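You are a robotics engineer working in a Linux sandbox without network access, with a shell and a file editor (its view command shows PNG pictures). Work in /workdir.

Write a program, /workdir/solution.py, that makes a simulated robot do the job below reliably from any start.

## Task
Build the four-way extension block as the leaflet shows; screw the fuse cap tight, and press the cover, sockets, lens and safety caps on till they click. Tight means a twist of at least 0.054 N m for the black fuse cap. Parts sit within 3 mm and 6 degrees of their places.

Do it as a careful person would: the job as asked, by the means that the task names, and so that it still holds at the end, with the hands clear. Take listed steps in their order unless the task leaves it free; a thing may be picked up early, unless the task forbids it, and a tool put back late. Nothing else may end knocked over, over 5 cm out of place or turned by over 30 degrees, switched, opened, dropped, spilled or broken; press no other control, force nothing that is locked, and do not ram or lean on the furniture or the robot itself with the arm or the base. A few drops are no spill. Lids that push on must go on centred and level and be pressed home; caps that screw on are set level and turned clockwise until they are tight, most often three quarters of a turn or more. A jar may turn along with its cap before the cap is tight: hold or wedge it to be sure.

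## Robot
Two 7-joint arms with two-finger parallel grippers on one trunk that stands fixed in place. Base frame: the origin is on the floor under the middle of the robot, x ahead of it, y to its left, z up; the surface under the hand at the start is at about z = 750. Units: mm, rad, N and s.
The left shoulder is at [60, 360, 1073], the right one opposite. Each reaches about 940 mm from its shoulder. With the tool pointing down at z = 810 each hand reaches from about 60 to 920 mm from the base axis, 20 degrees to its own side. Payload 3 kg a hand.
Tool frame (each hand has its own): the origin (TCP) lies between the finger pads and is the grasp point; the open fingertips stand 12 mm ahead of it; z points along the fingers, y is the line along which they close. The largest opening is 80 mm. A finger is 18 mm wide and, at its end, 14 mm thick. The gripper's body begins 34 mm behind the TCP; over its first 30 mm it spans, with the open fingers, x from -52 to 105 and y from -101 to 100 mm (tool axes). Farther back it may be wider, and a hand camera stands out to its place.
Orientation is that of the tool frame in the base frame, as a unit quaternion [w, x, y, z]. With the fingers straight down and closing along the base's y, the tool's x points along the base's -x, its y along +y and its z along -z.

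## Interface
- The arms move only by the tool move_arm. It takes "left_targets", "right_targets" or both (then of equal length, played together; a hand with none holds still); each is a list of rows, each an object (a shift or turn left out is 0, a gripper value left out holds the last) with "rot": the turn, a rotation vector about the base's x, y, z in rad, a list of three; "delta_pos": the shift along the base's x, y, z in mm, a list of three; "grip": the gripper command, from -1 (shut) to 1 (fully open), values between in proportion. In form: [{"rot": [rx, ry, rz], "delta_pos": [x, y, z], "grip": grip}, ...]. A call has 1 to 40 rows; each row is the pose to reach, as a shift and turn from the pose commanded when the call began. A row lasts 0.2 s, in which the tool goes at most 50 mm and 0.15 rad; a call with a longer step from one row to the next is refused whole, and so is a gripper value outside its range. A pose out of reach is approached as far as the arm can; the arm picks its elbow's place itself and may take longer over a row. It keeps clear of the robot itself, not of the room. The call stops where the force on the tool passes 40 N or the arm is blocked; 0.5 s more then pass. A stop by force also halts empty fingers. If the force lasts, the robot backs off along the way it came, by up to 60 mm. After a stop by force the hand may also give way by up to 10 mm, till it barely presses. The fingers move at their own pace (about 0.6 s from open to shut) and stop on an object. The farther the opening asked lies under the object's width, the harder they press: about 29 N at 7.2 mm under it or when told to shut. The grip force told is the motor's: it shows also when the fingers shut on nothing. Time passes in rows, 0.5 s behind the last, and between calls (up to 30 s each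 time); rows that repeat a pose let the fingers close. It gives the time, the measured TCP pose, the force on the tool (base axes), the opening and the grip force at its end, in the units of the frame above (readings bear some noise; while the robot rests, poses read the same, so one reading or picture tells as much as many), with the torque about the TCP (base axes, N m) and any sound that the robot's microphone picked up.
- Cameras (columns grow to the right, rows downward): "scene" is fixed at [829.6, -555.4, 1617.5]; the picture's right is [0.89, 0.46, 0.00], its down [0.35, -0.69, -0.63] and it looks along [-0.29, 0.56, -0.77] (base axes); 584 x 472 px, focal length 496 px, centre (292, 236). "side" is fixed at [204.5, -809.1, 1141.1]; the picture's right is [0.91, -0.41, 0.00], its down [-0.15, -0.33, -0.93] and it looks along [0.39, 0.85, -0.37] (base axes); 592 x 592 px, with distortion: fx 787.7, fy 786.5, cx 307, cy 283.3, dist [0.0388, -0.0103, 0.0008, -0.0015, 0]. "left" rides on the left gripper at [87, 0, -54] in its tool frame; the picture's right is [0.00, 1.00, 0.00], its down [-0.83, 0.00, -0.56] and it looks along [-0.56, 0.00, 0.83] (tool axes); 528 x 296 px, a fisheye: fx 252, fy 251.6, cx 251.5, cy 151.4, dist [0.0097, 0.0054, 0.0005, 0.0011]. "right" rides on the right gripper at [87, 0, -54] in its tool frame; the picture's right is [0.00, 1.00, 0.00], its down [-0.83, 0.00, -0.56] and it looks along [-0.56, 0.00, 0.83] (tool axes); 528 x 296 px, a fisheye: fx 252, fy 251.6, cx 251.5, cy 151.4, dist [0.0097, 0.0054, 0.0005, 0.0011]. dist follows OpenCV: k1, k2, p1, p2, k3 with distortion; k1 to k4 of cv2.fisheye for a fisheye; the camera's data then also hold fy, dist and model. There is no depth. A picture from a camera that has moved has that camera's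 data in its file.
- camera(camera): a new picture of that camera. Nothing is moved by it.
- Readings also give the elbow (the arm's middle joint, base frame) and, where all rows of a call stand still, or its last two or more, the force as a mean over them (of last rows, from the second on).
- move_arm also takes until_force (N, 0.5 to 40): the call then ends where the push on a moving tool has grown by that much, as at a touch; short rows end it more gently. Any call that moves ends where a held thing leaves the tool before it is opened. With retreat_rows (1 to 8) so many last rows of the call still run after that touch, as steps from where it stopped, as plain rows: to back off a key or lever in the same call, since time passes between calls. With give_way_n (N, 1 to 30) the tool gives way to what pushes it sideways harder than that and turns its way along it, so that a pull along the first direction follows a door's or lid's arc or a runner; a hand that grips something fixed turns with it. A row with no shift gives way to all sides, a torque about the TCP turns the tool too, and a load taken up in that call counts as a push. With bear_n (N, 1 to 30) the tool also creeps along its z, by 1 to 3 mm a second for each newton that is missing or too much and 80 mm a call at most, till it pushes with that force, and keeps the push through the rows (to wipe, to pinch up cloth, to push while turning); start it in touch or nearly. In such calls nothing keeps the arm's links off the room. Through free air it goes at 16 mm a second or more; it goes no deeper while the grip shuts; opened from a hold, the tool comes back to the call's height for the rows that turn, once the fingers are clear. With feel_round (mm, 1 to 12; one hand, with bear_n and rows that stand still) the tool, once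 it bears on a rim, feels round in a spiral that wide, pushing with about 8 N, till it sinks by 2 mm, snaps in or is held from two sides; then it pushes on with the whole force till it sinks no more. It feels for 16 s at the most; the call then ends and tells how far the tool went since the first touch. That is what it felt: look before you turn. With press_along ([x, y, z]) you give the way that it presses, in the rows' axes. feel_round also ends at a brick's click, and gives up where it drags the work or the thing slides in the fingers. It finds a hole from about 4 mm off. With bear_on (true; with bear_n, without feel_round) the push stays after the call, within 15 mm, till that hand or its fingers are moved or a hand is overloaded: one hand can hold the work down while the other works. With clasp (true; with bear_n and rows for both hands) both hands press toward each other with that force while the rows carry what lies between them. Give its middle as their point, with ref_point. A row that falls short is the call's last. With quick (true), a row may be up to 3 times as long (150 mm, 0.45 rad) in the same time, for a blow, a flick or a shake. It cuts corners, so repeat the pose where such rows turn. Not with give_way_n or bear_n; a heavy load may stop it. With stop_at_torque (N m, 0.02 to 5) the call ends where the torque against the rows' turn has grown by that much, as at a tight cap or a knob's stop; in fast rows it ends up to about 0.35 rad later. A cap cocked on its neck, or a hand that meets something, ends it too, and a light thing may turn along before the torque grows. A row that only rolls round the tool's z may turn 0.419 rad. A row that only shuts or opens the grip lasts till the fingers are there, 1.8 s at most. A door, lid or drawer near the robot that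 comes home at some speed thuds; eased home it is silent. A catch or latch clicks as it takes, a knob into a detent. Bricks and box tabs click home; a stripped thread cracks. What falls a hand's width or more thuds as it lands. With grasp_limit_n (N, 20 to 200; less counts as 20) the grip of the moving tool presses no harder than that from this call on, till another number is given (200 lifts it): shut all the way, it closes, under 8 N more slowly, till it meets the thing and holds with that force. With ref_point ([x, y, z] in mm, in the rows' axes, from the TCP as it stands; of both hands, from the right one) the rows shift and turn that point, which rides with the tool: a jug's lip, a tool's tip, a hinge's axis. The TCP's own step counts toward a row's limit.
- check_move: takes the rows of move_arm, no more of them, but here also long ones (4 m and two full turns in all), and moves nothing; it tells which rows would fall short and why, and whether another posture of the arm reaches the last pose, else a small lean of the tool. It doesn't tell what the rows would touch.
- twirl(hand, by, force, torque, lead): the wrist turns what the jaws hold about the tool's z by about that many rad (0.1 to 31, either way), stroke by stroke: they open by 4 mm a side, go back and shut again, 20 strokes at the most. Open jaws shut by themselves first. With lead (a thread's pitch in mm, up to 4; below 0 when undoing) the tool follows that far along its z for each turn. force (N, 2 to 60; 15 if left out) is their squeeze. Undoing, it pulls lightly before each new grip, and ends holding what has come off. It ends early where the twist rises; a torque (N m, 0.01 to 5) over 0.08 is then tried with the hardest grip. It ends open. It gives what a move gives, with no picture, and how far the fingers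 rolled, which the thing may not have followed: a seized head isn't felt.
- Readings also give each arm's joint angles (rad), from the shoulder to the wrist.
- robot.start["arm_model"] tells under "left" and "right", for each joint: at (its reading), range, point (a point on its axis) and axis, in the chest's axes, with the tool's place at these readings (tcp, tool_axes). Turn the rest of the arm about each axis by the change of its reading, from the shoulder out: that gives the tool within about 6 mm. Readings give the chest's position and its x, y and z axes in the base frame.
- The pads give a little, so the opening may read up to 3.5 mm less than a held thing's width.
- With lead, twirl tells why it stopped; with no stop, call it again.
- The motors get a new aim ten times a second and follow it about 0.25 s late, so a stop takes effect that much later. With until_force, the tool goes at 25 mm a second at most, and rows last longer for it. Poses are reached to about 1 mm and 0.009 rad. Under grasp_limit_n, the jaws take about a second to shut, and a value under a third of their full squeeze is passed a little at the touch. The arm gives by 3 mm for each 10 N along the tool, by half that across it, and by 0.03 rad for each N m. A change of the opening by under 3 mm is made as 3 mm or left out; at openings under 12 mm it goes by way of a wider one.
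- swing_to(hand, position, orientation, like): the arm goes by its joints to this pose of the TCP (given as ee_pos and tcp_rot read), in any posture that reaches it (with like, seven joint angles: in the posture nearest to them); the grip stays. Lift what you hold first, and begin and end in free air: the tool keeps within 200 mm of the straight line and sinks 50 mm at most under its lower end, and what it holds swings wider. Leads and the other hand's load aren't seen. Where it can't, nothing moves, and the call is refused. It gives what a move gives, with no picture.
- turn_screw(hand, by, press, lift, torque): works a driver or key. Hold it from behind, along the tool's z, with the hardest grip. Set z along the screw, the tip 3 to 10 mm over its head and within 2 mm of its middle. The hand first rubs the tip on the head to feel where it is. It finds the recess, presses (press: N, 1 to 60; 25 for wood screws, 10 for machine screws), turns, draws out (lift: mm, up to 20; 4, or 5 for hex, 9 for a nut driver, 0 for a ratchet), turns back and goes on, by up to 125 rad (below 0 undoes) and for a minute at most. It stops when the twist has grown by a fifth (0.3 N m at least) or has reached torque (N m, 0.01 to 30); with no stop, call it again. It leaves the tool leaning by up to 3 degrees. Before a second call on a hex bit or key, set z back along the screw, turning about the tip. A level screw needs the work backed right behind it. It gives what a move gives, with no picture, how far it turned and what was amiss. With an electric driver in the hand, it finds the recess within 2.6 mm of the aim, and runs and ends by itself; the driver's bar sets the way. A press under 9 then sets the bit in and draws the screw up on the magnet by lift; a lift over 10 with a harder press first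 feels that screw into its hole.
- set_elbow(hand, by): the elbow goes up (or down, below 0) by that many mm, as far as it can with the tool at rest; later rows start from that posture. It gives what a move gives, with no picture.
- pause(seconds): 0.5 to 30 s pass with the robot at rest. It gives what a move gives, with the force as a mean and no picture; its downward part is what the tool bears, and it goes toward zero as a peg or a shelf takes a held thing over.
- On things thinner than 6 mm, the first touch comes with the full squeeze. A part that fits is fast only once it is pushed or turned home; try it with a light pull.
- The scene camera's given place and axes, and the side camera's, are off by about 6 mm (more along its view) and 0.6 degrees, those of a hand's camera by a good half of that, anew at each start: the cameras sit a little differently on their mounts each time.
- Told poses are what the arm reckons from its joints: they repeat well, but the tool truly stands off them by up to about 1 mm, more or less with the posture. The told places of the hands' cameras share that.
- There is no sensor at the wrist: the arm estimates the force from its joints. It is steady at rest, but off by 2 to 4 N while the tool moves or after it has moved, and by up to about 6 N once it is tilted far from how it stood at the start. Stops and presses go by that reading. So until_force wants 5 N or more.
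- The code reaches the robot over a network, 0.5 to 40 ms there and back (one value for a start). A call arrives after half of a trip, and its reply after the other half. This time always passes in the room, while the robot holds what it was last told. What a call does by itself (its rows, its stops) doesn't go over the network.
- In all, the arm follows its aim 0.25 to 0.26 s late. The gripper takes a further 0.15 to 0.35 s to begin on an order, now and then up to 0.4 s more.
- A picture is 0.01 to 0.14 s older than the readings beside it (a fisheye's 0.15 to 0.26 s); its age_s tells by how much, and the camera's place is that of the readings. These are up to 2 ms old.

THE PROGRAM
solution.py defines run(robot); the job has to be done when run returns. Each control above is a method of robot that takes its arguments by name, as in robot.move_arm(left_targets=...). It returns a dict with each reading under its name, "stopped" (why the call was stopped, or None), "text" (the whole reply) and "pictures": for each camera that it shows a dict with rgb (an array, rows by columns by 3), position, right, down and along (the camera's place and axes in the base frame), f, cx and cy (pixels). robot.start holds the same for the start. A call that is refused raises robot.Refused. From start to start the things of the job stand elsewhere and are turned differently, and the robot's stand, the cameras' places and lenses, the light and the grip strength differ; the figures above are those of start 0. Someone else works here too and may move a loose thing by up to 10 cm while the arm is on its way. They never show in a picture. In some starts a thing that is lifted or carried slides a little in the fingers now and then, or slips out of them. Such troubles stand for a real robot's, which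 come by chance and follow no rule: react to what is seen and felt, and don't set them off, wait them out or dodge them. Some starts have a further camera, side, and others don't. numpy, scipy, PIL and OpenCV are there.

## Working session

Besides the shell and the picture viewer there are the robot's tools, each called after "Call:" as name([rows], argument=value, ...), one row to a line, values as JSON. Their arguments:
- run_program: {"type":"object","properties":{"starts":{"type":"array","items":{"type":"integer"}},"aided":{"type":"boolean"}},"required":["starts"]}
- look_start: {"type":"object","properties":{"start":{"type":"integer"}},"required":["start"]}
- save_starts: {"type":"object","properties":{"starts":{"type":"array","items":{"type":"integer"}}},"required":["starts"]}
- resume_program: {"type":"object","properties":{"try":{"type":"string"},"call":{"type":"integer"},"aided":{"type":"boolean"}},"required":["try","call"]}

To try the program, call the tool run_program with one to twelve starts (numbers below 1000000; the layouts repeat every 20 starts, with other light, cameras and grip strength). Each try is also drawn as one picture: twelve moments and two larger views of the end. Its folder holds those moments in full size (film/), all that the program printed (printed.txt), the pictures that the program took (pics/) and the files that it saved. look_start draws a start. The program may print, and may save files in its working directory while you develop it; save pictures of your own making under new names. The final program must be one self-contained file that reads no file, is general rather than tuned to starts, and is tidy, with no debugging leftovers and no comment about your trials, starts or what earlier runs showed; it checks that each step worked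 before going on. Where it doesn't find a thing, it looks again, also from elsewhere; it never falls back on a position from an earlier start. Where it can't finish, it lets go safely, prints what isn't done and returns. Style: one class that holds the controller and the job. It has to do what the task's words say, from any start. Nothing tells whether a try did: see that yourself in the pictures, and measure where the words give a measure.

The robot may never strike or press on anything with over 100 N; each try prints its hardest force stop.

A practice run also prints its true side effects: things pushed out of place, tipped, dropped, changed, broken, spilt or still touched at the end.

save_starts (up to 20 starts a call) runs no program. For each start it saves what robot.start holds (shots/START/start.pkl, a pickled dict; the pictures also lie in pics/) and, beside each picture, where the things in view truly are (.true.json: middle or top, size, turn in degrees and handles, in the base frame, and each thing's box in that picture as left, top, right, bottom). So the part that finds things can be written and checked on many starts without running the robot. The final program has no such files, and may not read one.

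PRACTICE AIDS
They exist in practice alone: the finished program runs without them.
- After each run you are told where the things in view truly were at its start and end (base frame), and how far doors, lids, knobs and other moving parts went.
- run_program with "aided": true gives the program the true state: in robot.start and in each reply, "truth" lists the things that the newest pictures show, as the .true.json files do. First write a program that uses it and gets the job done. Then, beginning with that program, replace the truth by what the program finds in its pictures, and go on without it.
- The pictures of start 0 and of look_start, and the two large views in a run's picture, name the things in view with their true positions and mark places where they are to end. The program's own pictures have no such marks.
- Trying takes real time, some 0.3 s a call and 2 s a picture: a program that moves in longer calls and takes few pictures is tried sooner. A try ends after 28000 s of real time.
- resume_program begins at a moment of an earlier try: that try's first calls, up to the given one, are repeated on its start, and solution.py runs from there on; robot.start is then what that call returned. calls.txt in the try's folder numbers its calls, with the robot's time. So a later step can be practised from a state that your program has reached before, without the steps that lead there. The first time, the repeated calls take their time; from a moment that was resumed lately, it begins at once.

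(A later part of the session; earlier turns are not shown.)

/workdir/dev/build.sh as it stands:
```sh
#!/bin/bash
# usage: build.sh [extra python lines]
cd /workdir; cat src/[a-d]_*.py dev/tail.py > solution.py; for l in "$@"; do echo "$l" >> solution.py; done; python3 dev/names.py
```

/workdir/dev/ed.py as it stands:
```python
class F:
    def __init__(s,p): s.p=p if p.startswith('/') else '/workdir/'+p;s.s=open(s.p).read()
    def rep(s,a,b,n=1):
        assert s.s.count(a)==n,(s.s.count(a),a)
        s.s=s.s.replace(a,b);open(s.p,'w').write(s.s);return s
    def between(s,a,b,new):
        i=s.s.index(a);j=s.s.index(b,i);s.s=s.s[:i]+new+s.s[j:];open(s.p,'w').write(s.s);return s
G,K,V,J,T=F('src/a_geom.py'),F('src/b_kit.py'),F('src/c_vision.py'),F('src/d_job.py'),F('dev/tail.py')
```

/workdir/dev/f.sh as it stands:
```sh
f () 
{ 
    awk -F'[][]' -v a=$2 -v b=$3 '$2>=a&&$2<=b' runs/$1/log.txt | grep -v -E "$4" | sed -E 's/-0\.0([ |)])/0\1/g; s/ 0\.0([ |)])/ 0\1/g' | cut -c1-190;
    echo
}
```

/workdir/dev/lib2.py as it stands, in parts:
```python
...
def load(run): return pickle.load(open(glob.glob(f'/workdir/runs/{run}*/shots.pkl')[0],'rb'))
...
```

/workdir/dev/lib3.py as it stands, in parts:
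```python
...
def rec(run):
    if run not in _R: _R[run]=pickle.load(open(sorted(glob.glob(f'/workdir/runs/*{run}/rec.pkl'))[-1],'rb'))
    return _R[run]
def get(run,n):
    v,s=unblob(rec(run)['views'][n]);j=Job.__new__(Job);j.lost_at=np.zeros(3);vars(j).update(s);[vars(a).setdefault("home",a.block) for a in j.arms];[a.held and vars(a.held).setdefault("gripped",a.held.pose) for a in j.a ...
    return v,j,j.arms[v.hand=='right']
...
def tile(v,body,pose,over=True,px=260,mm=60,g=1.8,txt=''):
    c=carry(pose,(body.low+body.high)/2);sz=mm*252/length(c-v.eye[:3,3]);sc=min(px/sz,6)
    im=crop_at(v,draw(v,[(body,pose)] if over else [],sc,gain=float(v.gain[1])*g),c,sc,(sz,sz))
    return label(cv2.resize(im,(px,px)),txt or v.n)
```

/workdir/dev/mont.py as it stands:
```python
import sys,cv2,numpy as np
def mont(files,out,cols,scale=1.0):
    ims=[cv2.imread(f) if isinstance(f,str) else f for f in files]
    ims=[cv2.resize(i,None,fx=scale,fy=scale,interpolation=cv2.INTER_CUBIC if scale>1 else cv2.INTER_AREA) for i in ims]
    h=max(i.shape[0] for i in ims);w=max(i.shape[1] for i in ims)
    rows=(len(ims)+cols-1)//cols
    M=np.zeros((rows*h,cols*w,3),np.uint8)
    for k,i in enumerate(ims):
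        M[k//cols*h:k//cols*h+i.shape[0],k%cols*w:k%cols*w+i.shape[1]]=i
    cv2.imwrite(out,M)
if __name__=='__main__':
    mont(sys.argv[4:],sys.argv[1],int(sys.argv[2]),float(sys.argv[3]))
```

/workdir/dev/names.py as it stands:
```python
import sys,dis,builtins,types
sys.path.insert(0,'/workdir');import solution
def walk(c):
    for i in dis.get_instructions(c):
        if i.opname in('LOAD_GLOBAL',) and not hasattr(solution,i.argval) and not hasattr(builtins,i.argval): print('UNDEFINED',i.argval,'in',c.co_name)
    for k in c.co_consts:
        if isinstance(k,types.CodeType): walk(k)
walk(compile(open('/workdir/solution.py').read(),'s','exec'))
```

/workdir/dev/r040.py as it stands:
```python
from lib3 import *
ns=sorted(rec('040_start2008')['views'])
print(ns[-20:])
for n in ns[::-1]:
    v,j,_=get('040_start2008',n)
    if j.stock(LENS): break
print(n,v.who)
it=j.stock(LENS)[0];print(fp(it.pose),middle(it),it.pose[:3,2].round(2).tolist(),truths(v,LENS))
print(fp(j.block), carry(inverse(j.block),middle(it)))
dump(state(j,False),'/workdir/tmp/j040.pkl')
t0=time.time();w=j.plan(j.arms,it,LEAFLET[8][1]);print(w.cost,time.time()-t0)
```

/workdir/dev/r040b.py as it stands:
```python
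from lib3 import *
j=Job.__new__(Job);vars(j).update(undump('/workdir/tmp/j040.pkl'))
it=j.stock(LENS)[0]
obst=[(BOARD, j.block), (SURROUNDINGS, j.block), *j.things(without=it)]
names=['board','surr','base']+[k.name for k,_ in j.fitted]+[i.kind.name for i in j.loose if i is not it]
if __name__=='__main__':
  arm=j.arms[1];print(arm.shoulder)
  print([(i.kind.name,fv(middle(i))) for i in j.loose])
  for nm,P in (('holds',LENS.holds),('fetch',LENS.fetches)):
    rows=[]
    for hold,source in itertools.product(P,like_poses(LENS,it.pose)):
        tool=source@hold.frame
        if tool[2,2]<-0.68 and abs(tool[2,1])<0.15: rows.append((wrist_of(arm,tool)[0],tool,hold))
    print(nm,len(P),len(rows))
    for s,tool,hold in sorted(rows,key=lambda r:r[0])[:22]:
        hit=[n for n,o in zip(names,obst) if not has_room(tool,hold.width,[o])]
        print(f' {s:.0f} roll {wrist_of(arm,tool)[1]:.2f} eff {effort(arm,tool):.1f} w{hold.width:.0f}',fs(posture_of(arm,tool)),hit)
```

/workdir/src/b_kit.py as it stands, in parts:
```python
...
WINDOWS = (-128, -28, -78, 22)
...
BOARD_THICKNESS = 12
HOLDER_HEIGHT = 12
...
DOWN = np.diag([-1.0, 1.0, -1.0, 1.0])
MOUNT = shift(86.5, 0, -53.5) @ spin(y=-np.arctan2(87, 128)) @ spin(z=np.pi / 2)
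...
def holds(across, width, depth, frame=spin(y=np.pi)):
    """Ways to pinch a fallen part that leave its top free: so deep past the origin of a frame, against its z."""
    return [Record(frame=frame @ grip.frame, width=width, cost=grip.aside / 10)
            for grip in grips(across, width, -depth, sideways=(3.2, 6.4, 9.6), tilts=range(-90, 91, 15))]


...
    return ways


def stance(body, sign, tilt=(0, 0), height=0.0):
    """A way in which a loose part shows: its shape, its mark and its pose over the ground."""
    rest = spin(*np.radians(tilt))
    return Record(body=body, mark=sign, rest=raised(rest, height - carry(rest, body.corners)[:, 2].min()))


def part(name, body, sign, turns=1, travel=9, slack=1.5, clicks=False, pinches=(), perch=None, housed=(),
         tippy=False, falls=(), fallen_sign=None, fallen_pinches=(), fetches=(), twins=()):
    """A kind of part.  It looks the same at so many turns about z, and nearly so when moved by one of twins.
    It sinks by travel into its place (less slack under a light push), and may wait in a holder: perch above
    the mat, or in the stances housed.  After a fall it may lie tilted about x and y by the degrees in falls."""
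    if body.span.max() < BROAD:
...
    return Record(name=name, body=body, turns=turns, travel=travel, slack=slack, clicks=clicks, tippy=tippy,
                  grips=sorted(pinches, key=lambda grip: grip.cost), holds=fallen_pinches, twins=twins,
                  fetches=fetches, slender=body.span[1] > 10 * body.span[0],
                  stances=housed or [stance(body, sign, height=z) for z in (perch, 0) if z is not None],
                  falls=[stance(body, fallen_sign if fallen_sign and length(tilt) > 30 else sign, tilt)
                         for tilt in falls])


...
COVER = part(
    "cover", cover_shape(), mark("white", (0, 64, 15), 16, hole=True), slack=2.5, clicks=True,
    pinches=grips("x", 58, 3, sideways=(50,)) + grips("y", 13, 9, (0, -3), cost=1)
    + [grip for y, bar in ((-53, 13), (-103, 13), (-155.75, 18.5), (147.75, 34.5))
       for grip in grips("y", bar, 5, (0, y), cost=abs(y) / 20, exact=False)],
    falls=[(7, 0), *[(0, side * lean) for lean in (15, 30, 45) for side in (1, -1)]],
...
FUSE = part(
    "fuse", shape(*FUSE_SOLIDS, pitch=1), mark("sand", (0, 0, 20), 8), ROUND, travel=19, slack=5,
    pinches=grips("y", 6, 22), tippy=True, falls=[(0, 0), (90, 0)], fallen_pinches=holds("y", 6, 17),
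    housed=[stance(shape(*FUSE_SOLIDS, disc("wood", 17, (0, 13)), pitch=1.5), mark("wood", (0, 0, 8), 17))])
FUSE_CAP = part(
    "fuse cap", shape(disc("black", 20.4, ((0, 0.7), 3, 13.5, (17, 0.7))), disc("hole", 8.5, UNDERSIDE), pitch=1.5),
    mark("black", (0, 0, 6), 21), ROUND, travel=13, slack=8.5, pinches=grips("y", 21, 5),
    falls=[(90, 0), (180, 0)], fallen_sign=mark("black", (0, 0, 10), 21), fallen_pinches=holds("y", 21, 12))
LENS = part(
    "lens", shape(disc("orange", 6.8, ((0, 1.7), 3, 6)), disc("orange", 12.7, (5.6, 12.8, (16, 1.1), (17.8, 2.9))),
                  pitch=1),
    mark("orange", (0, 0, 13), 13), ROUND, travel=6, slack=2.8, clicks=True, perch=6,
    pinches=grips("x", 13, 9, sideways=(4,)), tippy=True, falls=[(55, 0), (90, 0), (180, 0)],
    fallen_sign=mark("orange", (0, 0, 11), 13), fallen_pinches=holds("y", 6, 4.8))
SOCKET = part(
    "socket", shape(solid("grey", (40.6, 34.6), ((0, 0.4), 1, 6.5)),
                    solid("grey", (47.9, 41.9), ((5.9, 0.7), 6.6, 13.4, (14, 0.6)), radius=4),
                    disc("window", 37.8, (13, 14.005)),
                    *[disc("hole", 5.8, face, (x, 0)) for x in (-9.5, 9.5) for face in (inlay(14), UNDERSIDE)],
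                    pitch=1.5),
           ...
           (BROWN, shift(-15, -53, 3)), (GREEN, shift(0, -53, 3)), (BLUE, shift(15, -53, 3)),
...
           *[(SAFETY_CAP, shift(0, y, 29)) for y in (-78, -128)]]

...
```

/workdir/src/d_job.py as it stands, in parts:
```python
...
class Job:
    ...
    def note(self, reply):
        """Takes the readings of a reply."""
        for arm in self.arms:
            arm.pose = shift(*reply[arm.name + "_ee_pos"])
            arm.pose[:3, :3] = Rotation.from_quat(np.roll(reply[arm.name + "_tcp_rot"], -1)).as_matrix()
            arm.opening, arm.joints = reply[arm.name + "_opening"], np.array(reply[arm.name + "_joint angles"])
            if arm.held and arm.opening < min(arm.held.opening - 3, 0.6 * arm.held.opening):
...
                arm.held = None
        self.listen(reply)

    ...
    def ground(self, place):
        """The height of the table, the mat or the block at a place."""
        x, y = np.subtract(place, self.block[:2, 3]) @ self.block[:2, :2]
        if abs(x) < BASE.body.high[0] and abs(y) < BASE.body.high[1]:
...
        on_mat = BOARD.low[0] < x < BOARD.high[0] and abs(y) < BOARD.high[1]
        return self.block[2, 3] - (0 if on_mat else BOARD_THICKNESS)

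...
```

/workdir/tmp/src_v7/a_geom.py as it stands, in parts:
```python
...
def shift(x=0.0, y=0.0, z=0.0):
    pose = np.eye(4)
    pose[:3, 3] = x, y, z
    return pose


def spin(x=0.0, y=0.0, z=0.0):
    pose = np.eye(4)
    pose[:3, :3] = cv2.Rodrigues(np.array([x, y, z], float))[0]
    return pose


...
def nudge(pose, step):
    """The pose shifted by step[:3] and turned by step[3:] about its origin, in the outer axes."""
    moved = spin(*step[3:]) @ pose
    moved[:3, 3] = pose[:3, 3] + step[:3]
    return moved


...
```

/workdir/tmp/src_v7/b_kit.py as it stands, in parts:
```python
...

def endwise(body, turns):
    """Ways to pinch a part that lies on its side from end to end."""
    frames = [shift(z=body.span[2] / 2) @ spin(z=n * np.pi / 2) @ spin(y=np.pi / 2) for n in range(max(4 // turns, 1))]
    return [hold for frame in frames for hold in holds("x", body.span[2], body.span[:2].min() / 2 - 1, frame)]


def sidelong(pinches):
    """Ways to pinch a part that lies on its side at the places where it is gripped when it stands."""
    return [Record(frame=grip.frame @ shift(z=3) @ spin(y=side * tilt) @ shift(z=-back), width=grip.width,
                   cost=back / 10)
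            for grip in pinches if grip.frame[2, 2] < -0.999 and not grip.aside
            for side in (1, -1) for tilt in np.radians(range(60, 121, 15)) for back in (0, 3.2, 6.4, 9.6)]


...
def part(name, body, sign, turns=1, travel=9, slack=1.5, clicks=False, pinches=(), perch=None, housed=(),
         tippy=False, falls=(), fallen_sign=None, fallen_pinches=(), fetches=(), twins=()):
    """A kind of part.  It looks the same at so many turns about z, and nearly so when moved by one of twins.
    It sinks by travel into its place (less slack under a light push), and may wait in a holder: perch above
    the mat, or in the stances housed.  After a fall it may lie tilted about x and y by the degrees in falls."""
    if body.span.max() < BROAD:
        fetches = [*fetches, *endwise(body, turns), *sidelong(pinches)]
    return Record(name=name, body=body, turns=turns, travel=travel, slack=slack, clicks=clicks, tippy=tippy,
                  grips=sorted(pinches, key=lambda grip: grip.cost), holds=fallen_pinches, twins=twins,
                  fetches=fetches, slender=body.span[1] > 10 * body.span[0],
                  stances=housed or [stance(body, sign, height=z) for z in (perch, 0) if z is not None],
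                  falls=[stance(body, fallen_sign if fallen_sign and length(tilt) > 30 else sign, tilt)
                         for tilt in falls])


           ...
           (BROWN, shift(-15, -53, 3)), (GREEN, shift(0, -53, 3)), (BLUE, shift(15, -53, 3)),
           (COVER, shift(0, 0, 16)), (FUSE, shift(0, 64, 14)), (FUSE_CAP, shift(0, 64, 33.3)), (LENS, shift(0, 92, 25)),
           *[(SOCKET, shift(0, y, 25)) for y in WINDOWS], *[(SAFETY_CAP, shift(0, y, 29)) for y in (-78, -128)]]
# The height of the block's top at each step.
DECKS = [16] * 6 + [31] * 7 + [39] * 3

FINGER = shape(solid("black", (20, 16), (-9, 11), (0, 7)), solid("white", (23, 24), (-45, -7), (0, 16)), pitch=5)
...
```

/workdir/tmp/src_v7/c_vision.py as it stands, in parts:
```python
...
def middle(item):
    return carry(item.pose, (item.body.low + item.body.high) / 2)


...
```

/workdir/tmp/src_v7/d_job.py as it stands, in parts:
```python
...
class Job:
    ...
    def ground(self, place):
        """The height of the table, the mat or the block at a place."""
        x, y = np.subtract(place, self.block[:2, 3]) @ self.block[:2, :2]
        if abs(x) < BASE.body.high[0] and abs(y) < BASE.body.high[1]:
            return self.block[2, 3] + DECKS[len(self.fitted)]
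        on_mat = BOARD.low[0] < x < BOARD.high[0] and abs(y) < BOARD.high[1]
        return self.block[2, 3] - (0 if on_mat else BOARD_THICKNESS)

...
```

```bash
cd /workdir/dev; diff -r ../src ../tmp/src_v7 && cat > e_.py <<'EOF'
from ed import *
K.between('def endwise(','def stance(','''def side_holds(body, turns):
    """Ways to pinch a part that lies on its side: from end to end, or across its middle."""
    ways, depth = [], body.span[:2].min() / 2 - 1
    for n in range(max(4 // turns, 1)):
        frame = shift(z=body.span[2] / 2) @ spin(z=n * np.pi / 2) @ spin(y=np.pi / 2)
        ways += holds("x", body.span[2], depth, frame) + holds("y", body.span[1 - n % 2], depth, frame)
    return ways


''')
K.rep("[*fetches, *endwise(body, turns), *sidelong(pinches)]","[*fetches, *side_holds(body, turns)]")
K.rep("""# The height of the block's top at each step.
DECKS = [16] * 6 + [31] * 7 + [39] * 3
""","")
K.rep("HOLDER_HEIGHT = 12\n","HOLDER_HEIGHT = 12\nRIM_HEIGHT = 16\n")
K.rep("(COVER, shift(0, 0, 16)), (FUSE, shift(0, 64, 14)), (FUSE_CAP, shift(0, 64, 33.3)), (LENS, shift(0, 92, 25)),\n           *[(SOCKET, shift(0, y, 25)) for y in WINDOWS], ",
      "(COVER, shift(0, 0, RIM_HEIGHT)), (FUSE, shift(0, 64, 14)), (FUSE_CAP, shift(0, 64, 33.3)),\n           (LENS, shift(0, 92, 25)), *[(SOCKET, shift(0, y, 25)) for y in WINDOWS],\n           ")
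J.rep("""            return self.block[2, 3] + DECKS[len(self.fitted)]
""","""            decks = [goal[2, 3] + kind.body.high[2] for kind, goal in self.fitted
                     if (kind is COVER or kind is SOCKET) and abs(y - goal[1, 3]) < kind.body.high[1] + 5]
            return self.block[2, 3] + max(decks, default=RIM_HEIGHT)
""")
J.rep("""0.6 * arm.held.opening):
                arm.held = None
""","""0.6 * arm.held.opening):
                print(f"The {arm.held.way.item.kind.name} has slipped out of the {arm.name} hand.")
                arm.held = None
""")
EOF
python3 e_.py && diff -r ../tmp/src_v7 ../src; python3 r040b.py | sed -n '26,60p'; python3 r040.py | tail -1
```

```text
diff -r ../tmp/src_v7/b_kit.py ../src/b_kit.py
31a32
> RIM_HEIGHT = 16
77,88c78,84
< def endwise(body, turns):
<     """Ways to pinch a part that lies on its side from end to end."""
<     frames = [shift(z=body.span[2] / 2) @ spin(z=n * np.pi / 2) @ spin(y=np.pi / 2) for n in range(max(4 // turns, 1))]
<     return [hold for frame in frames for hold in holds("x", body.span[2], body.span[:2].min() / 2 - 1, frame)]
< 
< 
< def sidelong(pinches):
<     """Ways to pinch a part that lies on its side at the places where it is gripped when it stands."""
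<     return [Record(frame=grip.frame @ shift(z=3) @ spin(y=side * tilt) @ shift(z=-back), width=grip.width,
<                    cost=back / 10)
<             for grip in pinches if grip.frame[2, 2] < -0.999 and not grip.aside
<             for side in (1, -1) for tilt in np.radians(range(60, 121, 15)) for back in (0, 3.2, 6.4, 9.6)]
---
> def side_holds(body, turns):
>     """Ways to pinch a part that lies on its side: from end to end, or across its middle."""
>     ways, depth = [], body.span[:2].min() / 2 - 1
>     for n in range(max(4 // turns, 1)):
>         frame = shift(z=body.span[2] / 2) @ spin(z=n * np.pi / 2) @ spin(y=np.pi / 2)
>         ways += holds("x", body.span[2], depth, frame) + holds("y", body.span[1 - n % 2], depth, frame)
>     return ways
103c99
<         fetches = [*fetches, *endwise(body, turns), *sidelong(pinches)]
---
>         fetches = [*fetches, *side_holds(body, turns)]
185,188c181,183
<            (COVER, shift(0, 0, 16)), (FUSE, shift(0, 64, 14)), (FUSE_CAP, shift(0, 64, 33.3)), (LENS, shift(0, 92, 25)),
<            *[(SOCKET, shift(0, y, 25)) for y in WINDOWS], *[(SAFETY_CAP, shift(0, y, 29)) for y in (-78, -128)]]
< # The height of the block's top at each step.
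< DECKS = [16] * 6 + [31] * 7 + [39] * 3
---
>            (COVER, shift(0, 0, RIM_HEIGHT)), (FUSE, shift(0, 64, 14)), (FUSE_CAP, shift(0, 64, 33.3)),
>            (LENS, shift(0, 92, 25)), *[(SOCKET, shift(0, y, 25)) for y in WINDOWS],
>            *[(SAFETY_CAP, shift(0, y, 29)) for y in (-78, -128)]]
diff -r ../tmp/src_v7/d_job.py ../src/d_job.py
130a131
>                 print(f"The {arm.held.way.item.kind.name} has slipped out of the {arm.name} hand.")
224c225,227
<             return self.block[2, 3] + DECKS[len(self.fitted)]
---
>             decks = [goal[2, 3] + kind.body.high[2] for kind, goal in self.fitted
>                      if (kind is COVER or kind is SOCKET) and abs(y - goal[1, 3]) < kind.body.high[1] + 5]
>             return self.block[2, 3] + max(decks, default=RIM_HEIGHT)
fetch 364 1372
 670 roll -0.05 eff 0.3 w13 (888.5 -193.2 779.1|9.5 -44.0 12.2) ['board', 'surr', 'safety cap']
 670 roll -3.20 eff 0.7 w13 (888.5 -193.2 779.1|9.5 -44.0 192.2) []
 673 roll -0.05 eff 0.3 w13 (891.6 -192.5 779.1|9.5 -44.0 12.2) ['board', 'surr', 'safety cap']
 673 roll -3.19 eff 0.7 w13 (891.6 -192.5 779.1|9.5 -44.0 192.2) []
 676 roll -0.05 eff 0.3 w13 (894.8 -191.8 779.1|9.5 -44.0 12.2) ['board', 'surr', 'safety cap']
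 676 roll -3.19 eff 0.7 w13 (894.8 -191.8 779.1|9.5 -44.0 192.2) []
 679 roll -0.05 eff 0.3 w13 (897.9 -191.1 779.1|9.5 -44.0 12.2) ['board', 'surr', 'safety cap']
 679 roll -3.19 eff 0.7 w13 (897.9 -191.1 779.1|9.5 -44.0 192.2) []
 682 roll -0.05 eff 0.3 w13 (901.0 -190.5 779.1|9.5 -44.0 12.2) ['board', 'surr', 'safety cap']
 682 roll -3.19 eff 0.7 w13 (901.0 -190.5 779.1|9.5 -44.0 192.2) []
 684 roll -0.03 eff 0.3 w13 (888.5 -193.2 779.0|6.3 -29.3 12.2) ['board', 'safety cap']
 684 roll -3.17 eff 0.7 w13 (888.5 -193.2 779.0|6.3 -29.3 192.2) []
 685 roll -0.05 eff 0.4 w13 (904.1 -189.8 779.1|9.5 -44.0 12.2) ['board', 'surr', 'safety cap']
 685 roll -3.19 eff 0.8 w13 (904.1 -189.8 779.1|9.5 -44.0 192.2) []
 687 roll -3.17 eff 0.8 w13 (891.6 -192.5 779.0|6.3 -29.3 192.2) []
 687 roll -0.02 eff 0.4 w13 (891.6 -192.5 779.0|6.3 -29.3 12.2) ['board', 'safety cap']
 688 roll -0.05 eff 0.4 w13 (907.3 -189.1 779.1|9.5 -44.0 12.2) ['board', 'surr', 'safety cap']
 688 roll -3.19 eff 0.8 w13 (907.3 -189.1 779.1|9.5 -44.0 192.2) []
 690 roll -3.17 eff 0.9 w13 (894.8 -191.8 779.0|6.3 -29.3 192.2) []
 690 roll -0.02 eff 0.5 w13 (894.8 -191.8 779.0|6.3 -29.3 12.2) ['board', 'safety cap']
 693 roll -3.17 eff 0.9 w13 (897.9 -191.1 779.0|6.3 -29.3 192.2) []
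 693 roll -0.02 eff 0.5 w13 (897.9 -191.1 779.0|6.3 -29.3 12.2) ['board', 'safety cap']
31.72006369037097 9.215904235839844
```

```bash
cd /workdir; source dev/f.sh; f 040_start2008 335 392 "~|spot"; python3 - <<'EOF'
import pickle
R=pickle.load(open('/workdir/runs/040_start2008/rec.pkl','rb'))
print([n for n in sorted(R['views']) if 330<n<400], sorted(R['states']))
EOF
sed -n 355,385p runs/040_start2008/calls.txt
```

```text
[335]    mount/release l t602 (729.7 213.8 813.2) F (-1.6 -1.3 0.6) T [0.23, -0.19, 0.39] op 19.8 E389  
[336]    release/set_opening l t603 (729.7 213.8 813.2) F (-1.7 -1.5 0.6) T [0.19, -0.18, 0.32] op 27.9 E389  
[339]  block 0.72>0.73 (730.5 149.5 762.4|0.0 0 -0.1) T-err(0.5 -0.5 0.7) yaw -0 Ttilt 0
[339]  inspect 0.70>0.76 (0.4 -0.1 -0.3|0.0 0 0.0) misfit 0.5 T-err(0.3 0 0.7) yaw 0 Ttilt 0
[339] ===== lens 8 cpu 171
[348]  confirm True 0.16 0.60 (850.1 -125.1 768.9|0.0 0 0)
[352]  settle 0.59>0.56 (850.2 -125.2 768.9|0 0 180.0)
[352]  pinch right RELAY cost 14.4 w13 s0.56 (850.2 -125.2 791.9|0.0 -14.0 180.0) -> (654.5 -10.0 785.8|-7.0 12.1 30.1) T-err(0.2 -0.2 0.8) yaw -0 Ttilt 0
[355]    pinch/lower r t642 (850.1 -125.4 791.4) F (-0.5 1.7 2.5) op 22.0 E-252  
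[356]    grasp/set_opening r t644 (850.0 -125.4 791.4) F (-0.5 1.7 2.5) op 11.2 E-252  
[358]    bring/travel r t646 (840.9 -119.4 848.0) F (-1.5 0.9 1.7) op 0 E-244 stopped in row 3 (right hand): the held thing left the tool; the commanded pose is now the measured one 
[382]  EXAMINE True lens tilt 90 (897.8 -191.0 769.2) T-err(-0.2 0 0.2) yaw -0 Ttilt 90

[339, 348, 352, 360, 364, 368, 373, 377, 382, 386, 389, 392, 395] [87, 113, 143, 171, 198, 226, 252, 277, 339]
355 642.5 s move_arm
356 643.5 s move_arm
357 644.4 s move_arm
358 645.6 s move_arm
359 646.6 s pause
360 646.6 s camera
361 650.0 s move_arm
362 651.2 s move_arm
363 652.2 s pause
364 652.3 s camera
365 654.9 s move_arm
366 656.3 s move_arm
367 657.4 s pause
368 657.4 s camera
369 662.8 s move_arm
370 665.4 s move_arm
371 666.8 s move_arm
372 667.8 s pause
373 667.8 s camera
374 670.6 s move_arm
375 672.6 s move_arm
376 673.6 s pause
377 673.6 s camera
378 676.5 s move_arm
379 678.4 s move_arm
380 679.6 s swing_to
381 680.6 s pause
382 680.6 s camera
383 704.8 s move_arm
384 706.4 s move_arm
385 707.4 s pause
```

```bash
cd /workdir; dev/build.sh "RESUME=('/workdir/runs/040_start2008/rec.pkl',382)" "STOP=9" "LIMIT=800"; tail -4 solution.py
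```

```text
LIMIT=2000;ONBLOCK=0;RESUME=None;STOP=None;EXPERIMENT=None;ELBOW=False;SLIP={};SLIPD=(15,160);SEED=0;NSLIP=0;POOL=['inlet','switch','green rail','brown rail','cover','fuse','fuse cap','lens','socket','safety cap']
RESUME=('/workdir/runs/040_start2008/rec.pkl',382)
STOP=9
LIMIT=800
```

Call:
resume_program(try="040_start2008", call=382, aided=true)

```text
start 2008: the program ran to its end; ended at 1441 s after 332 calls; force stops 0; side effects: none; picture: runs/041_start2008/film.png
truly, at the start (base frame, mm): black mains inlet middle [836.0, 585.0, 773.0], turned -138.0 degrees; brown contact rail middle [675.0, 455.0, 778.0], turned -90.0 degrees; green contact rail middle [725.0, 455.0, 778.0], turned -90.0 degrees; blue contact rail middle [775.0, 455.0, 778.0], turned -90.0 degrees; red push switch middle [845.0, 425.0, 779.0], turned -90.0 degrees; cartridge fuse middle [845.0, 370.0, 778.0], turned -90.0 degrees; white extension block cover middle [840.0, 150.0, 769.0], turned -90.0 degrees; black fuse cap middle [850.0, -70.0, 770.0], turned -90.0 degrees; orange pilot lens middle [850.0, -125.0, 777.0], turned -90.0 degrees; grey socket insert middle [596.0, -8.0, 759.0], turned -101.0 degrees; grey socket insert middle [685.0, -155.0, 769.0], turned -90.0 degrees; grey socket insert middle [767.0, -80.0, 769.0], turned -90.0 degrees; grey socket insert middle [767.0, -155.0, 769.0], turned -90.0 degrees; yellow safety cap middle [584.0, -230.0, 762.0], turned -152.0 degrees; yellow safety cap middle [767.0, -230.0, 776.0], turned -90.0 degrees; grey trousers middle [594.0, -793.0, 764.0], its own corners (two of the hem, then the upper outer ends) [[372.0, -1060.0, 752.0], [568.0, -1222.0, 756.0], [804.0, -852.0, 756.0],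 [932.0, -576.0, 756.0]], the middle of its top edge [884.0, -745.0, 752.0], 54% lying open
truly, at the end (base frame, mm): black mains inlet middle [731.0, 303.0, 776.0], turned -91.0 degrees; brown contact rail middle [715.0, 97.0, 775.0], turned -90.0 degrees; green contact rail middle [730.0, 97.0, 775.0], turned -90.0 degrees; blue contact rail middle [745.0, 96.0, 775.0], turned -90.0 degrees; red push switch middle [731.0, 269.0, 782.0], turned 90.0 degrees; cartridge fuse middle [730.0, 214.0, 792.0], turned -106.0 degrees; white extension block cover middle [730.0, 150.0, 786.0], turned -90.0 degrees; black fuse cap middle [730.0, 214.0, 804.0], turned 135.0 degrees; orange pilot lens middle [932.0, -231.0, 769.0], turned 151.0 degrees; grey socket insert middle [596.0, -8.0, 759.0], turned -101.0 degrees; grey socket insert middle [685.0, -155.0, 769.0], turned -90.0 degrees; grey socket insert middle [767.0, -80.0, 769.0], turned -90.0 degrees; grey socket insert middle [767.0, -155.0, 769.0], turned -90.0 degrees; yellow safety cap middle [584.0, -230.0, 762.0], turned -152.0 degrees; yellow safety cap middle [767.0, -230.0, 776.0], turned -90.0 degrees
truly, parts that move: top left built-in cupboard drawer slides from 0 (shut) to 353 (open) mm: 0 at the start, 0 to 0 on the way, 0 at the end
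Stopped: the lens could not be fitted. Not fitted: lens, socket, socket, socket, socket, safety cap, safety cap.
```

```bash
cd /workdir; source dev/f.sh; f 041_start2008 383 720 "~|spot [^l]" | head -90
```

```text
[430]  EXAMINE True lens tilt 90 (897.8 -191.1 769.2) T-err(-0.2 -0.1 0.2) yaw -1 Ttilt 90
[430] spot lens 0.66 (906.6 -189.4 769.2|74.1 -61.2 -61.2)
[436]  confirm True 0.36 0.37 (906.9 -188.8 769.2|74.8 -59.9 -59.9)
[440]  settle 0.35>0.35 (906.3 -188.6 769.2|74.4 -60.6 -60.6)
[440]  settle 0.35>0.37 (906.3 -188.6 769.2|74.4 -60.7 -60.7)
[440]  pinch right RELAY cost 31.7 w12.7 s0.32 (897.5 -190.4 779.0|6.0 -29.4 191.6) -> (654.5 -90.0 779.0|6.0 -29.4 191.6) T-err(-0.5 0.6 0.2) yaw -6 Ttilt 90
[444]    pinch/lower r t817 (897.8 -190.6 779.1) F (1.1 1.4 2.9) op 21.4 E-294  
[445]    grasp/set_opening r t818 (897.8 -190.6 779.1) F (1.2 1.2 2.7) op 0 E-294  
[446]    grasp/set_opening r t819 (897.8 -190.6 779.0) F (1.2 1.2 2.7) op 21.1 E-294  
[447]  PINCH FAILED
[447]  TAKE FAILED 0.32
[469]  EXAMINE True lens tilt 90 (932.2 -231.3 769.2) T-err(0.2 -0.3 0.2) yaw -0 Ttilt 90
[469] spot lens 0.61 (927.9 -239.1 769.2|28.7 111.0 111.0)
[519]  EXAMINE True lens tilt 90 (932.2 -231.2 769.2) T-err(0.2 -0.2 0.2) yaw 0 Ttilt 90
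[519] spot lens 0.49 (927.9 -239.0 769.2|28.6 111.1 111.1)
[566]  EXAMINE True lens tilt 90 (932.1 -231.3 769.2) T-err(0.1 -0.3 0.2) yaw -0 Ttilt 90
[566] spot lens 0.45 (927.8 -239.1 769.2|28.8 111.0 111.0)
[614]  EXAMINE True lens tilt 90 (932.1 -231.5 769.2) T-err(0.1 -0.5 0.2) yaw -0 Ttilt 90
[614] spot lens 0.55 (927.8 -239.3 769.2|28.8 111.0 111.0)
[665]  EXAMINE True lens tilt 90 (932.0 -231.4 769.2) T-err(0 -0.4 0.2) yaw -1 Ttilt 90
[665] spot lens 0.54 (927.6 -239.2 769.2|29.2 110.7 110.7)
[712]  EXAMINE True lens tilt 90 (932.1 -231.5 769.2) T-err(0.1 -0.5 0.2) yaw -0 Ttilt 90
[712] spot lens 0.44 (927.8 -239.3 769.2|28.9 110.9 110.9)
[714] END cpu 347
```

```bash
cd /workdir; for f in runs/0[23]*/log.txt; do awk -v f=$f '/=====/{k=$3" "$4} / pinch (left|right) (RESCUE|RELAY) cost [23][0-9]/{p=$0;n=1} n&&/grasp\/set_opening/{match($0,/op [0-9.]+/);print substr(f,6,13),k,substr(p,1,95),substr($0,RSTART,RLENGTH),substr(p,index(p,"T-err"));n=0}' $f; done | cut -c1-210
cd dev; cat > x1.py <<'EOF'
from lib3 import *
ims=[]
for n in (436,440,451):
    n=min(rec('041_start2008')['views'],key=lambda m:abs(m-n))
    v,j,arm=get('041_start2008',n)
    p=nudge(np.eye(4),np.r_[906.3,-188.6,769.2,np.radians([74.4,-60.7,-60.7])])
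    ims+=[tile(v,LENS.body,p,o,px=330,mm=50 if n<450 else 140) for o in (False,True)]
mont(ims,'/workdir/tmp/m.png',4)
EOF
python3 x1.py
```

```text
020_start46/l lens 8 [408]  pinch right RESCUE cost 21.0 w6 s0.47 (767.1 -327.6 775.6|-0.0 0.0 66.2) -> (480.0 -66.4 op 5.7 T-err(1.5 0.9 0.2) yaw -2 Ttilt 90
020_start46/l safety cap [677]  pinch right RESCUE cost 20.4 w23.5 s0.69 (406.4 -466.6 778.5|-10.7 10.5 45.4) -> (480.0  op 22.2 T-err(0.4 -0.6 0.8) yaw -3 Ttilt 180
020_start51/l safety cap [658]  pinch right RESCUE cost 20.2 w23.5 s0.61 (410.3 -201.5 776.6|-0.0 0.0 -16.8) -> (480.0 - op 22.4 T-err(0.3 -0.5 0.9) yaw 3 Ttilt 180
023_start47/l lens 8 [578]  pinch right RELAY cost 30.3 w17.8 s0.29 (757.0 -357.8 776.9|-0.0 0.0 -18.3) -> (601.6 -9 op 16.3 T-err(0.2 1.5 -0.5) yaw -6 Ttilt 90
023_start47/l lens 8 [637]  pinch left RESCUE cost 21.0 w6 s0.37 (597.2 -18.0 775.0|0.0 -0.0 -109.3) -> (480.0 -53.6 op 6.1 T-err(-0.3 0.8 -0.4) yaw -1 Ttilt 90
024_start116/ socket 12 [517]  pinch right RESCUE cost 20.2 w42 s0.72 (453.8 -220.2 763.4|-0.0 0.0 46.2) -> (480.0 -59. op 41.1 T-err(-0.2 -0.2 -0.1) yaw 0 Ttilt 180
025_start102/ socket 12 [641]  pinch right RESCUE cost 20.6 w48 s0.30 (582.0 -13.5 820.4|2.4 4.1 93.1) -> (480.0 -62.3  op 47.2 T-err(-2.3 1.1 3.8) yaw 3 Ttilt 0
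025_start102/ socket 12 [707]  pinch right RESCUE cost 20.3 w42 s0.51 (503.5 -1.6 775.7|0.0 -0.0 0.8) -> (480.0 -59.5 9 op 41.0 T-err(-0.5 -0.6 0.2) yaw -0 Ttilt 180
025_start102/ safety cap [918]  pinch right RESCUE cost 20.4 w23.5 s0.69 (570.3 -39.8 825.8|-2.9 -0.8 88.7) -> (480.0 -6 op 21.6 T-err(0.3 0.5 0.9) yaw -1 Ttilt 148
025_start102/ safety cap [964]  pinch left RESCUE cost 20.2 w23.5 s0.53 (329.9 -43.9 776.2|-0.0 -0.0 -57.7) -> (480.0 -5 op 22.4 T-err(-0.1 0.1 0.5) yaw 0 Ttilt 180
025_start104/ safety cap [923]  pinch right RESCUE cost 20.2 w23.5 s0.60 (554.3 -131.5 788.1|-0.0 0.0 45.7) -> (480.0 -6 op 22.3 T-err(0.3 0.5 0.5) yaw 1 Ttilt 180
027_start106/ socket 12 [785]  pinch right RESCUE cost 20.3 w42 s0.26 (645.3 -85.3 815.0|-0.4 0.6 -9.6) -> (480.0 -59.5 op 41.0 T-err(0.2 0.7 0.5) yaw 0 Ttilt 180
027_start106/ safety cap [946]  pinch right RESCUE cost 20.3 w23.5 s0.75 (577.2 -109.5 788.5|-0.0 0.0 -17.1) -> (480.0 - op 22.4 T-err(0.2 0.5 0.8) yaw 2 Ttilt 180
027_start108/ socket 12 [679]  pinch right RESCUE cost 20.4 w48 s0.56 (715.8 -67.0 775.5|-0.0 0.0 82.3) -> (480.0 -59.5 op 47.5 T-err(-0.2 -0.0 0.0) yaw 0 Ttilt 180
033_start143/ brown rail [579]  pinch left RESCUE cost 22.4 w3 s0.56 (690.0 173.4 783.2|-16.6 -18.5 91.5) -> (431.8 -61. op 2.6 T-err(-0.5 0.4 3.6) yaw -7 Ttilt 90
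033_start148/ lens 8 [429]  pinch right RESCUE cost 20.9 w6 s0.17 (716.5 -202.5 775.2|-0.0 0.0 26.7) -> (480.0 -66.4 op 0.0 T-err(0.4 3.4 -0.2) yaw 1 Ttilt 90
033_start148/ lens 8 [467]  pinch right RESCUE cost 21.0 w6 s0.16 (709.1 -197.3 775.2|-0.0 0.0 59.5) -> (480.0 -66.4 op 0.0 T-err(0.2 3.0 0.8) yaw 6 Ttilt 90
033_start148/ lens 8 [563]  pinch right RESCUE cost 21.0 w6 s0.26 (722.0 -237.6 775.2|0.0 0.0 -46.8) -> (480.0 -66.4 op 0.0 T-err(0.7 -1.7 -0.2) yaw -6 Ttilt 90
035_start148/ lens 8 [671]  pinch right RELAY cost 31.0 w13 s0.29 (736.8 -151.3 775.2|0.0 0.0 -29.3) -> (661.3 -94.7 op 11.9 T-err(-1.2 0.1 -0.2) yaw -1 Ttilt 90
035_start148/ lens 8 [717]  pinch right RELAY cost 30.3 w17.8 s0.57 (650.9 -94.9 775.6|0.0 0.0 63.1) -> (650.3 -96.5 op 16.5 T-err(0.1 0.3 0.6) yaw 1 Ttilt 90
035_start148/ lens 8 [763]  pinch right RELAY cost 30.3 w17.8 s0.52 (649.1 -97.6 775.7|-0.0 0.0 59.5) -> (649.9 -96. op 16.5 T-err(-0.4 -0.6 0.7) yaw -0 Ttilt 90
035_start148/ lens 8 [809]  pinch right RELAY cost 30.3 w17.8 s0.58 (649.0 -96.6 775.7|-0.0 -0.0 61.2) -> (650.1 -96 op 16.5 T-err(-0.6 0.5 0.8) yaw 1 Ttilt 90
035_start148/ lens 8 [854]  pinch right RELAY cost 30.3 w17.8 s0.48 (649.0 -96.7 775.6|-0.0 -0.0 60.9) -> (650.0 -96 op 16.5 T-err(-0.6 0.4 0.7) yaw 1 Ttilt 90
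035_start148/ lens 8 [899]  pinch right RELAY cost 30.3 w17.8 s0.49 (650.1 -97.3 775.7|-0.0 0.0 59.9) -> (649.9 -96. op 16.5 T-err(-0.4 -0.3 0.7) yaw 1 Ttilt 90
035_start148/ lens 8 [944]  pinch right RELAY cost 30.3 w17.8 s0.51 (649.3 -96.0 775.8|0.0 0.0 61.6) -> (650.1 -96.4 op 16.5 T-err(-0.4 0.1 0.8) yaw 2 Ttilt 90
035_start148/ lens 8 [989]  pinch right RELAY cost 30.3 w17.8 s0.57 (648.8 -96.7 775.7|-0.0 0.0 60.1) -> (649.9 -96. op 16.5 T-err(0.3 0.3 0.7) yaw 0 Ttilt 90
035_start148/ lens 8 [1034]  pinch right RELAY cost 30.3 w17.8 s0.52 (649.4 -96.8 775.8|0.0 0.0 62.0) -> (650.1 -96. op 16.5 T-err(-0.3 0.4 0.8) yaw 1 Ttilt 90
035_start148/ lens 8 [1079]  pinch right RELAY cost 30.3 w17.8 s0.56 (650.3 -97.1 775.7|0.0 0.0 63.9) -> (650.3 -96. op 16.5 T-err(-0.6 0.1 0.8) yaw 2 Ttilt 90
036_start148/ lens 8 [461]  pinch right RELAY cost 31.0 w13 s0.23 (705.8 -202.7 775.1|-0.0 0.0 75.9) -> (655.6 -81.4 op 11.9 T-err(-0.4 0.4 -0.3) yaw 1 Ttilt 90
036_start148/ lens 8 [506]  pinch right RESCUE cost 21.0 w6 s0.49 (650.4 -103.1 774.9|-0.0 0.0 75.8) -> (480.0 -66.4 op 5.9 T-err(-0.3 0.0 0.5) yaw -1 Ttilt 90
037_start143/ brown rail [222]  pinch left RESCUE cost 23.0 w3 s0.65 (691.0 179.4 783.7|-31.7 -11.0 90.9) -> (438.7 -69. op 2.9 T-err(-0.2 -0.2 2.1) yaw -12 Ttilt 90
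038_start162/ inlet 0 [136]  pinch left RESCUE cost 21.1 w28 s0.44 (589.9 214.6 784.0|-12.5 -8.5 -56.2) -> (480.0 -53 op 27.3 T-err(-0.2 -0.6 -0.8) yaw 180 Ttilt 105
038_start169/ brown rail [194]  pinch left RESCUE cost 20.3 w3 s0.43 (541.9 337.2 776.5|0.0 0.0 92.8) -> (480.0 -50.5 98 op 2.8 T-err(0.0 0.6 1.0) yaw 91 Ttilt 90
```

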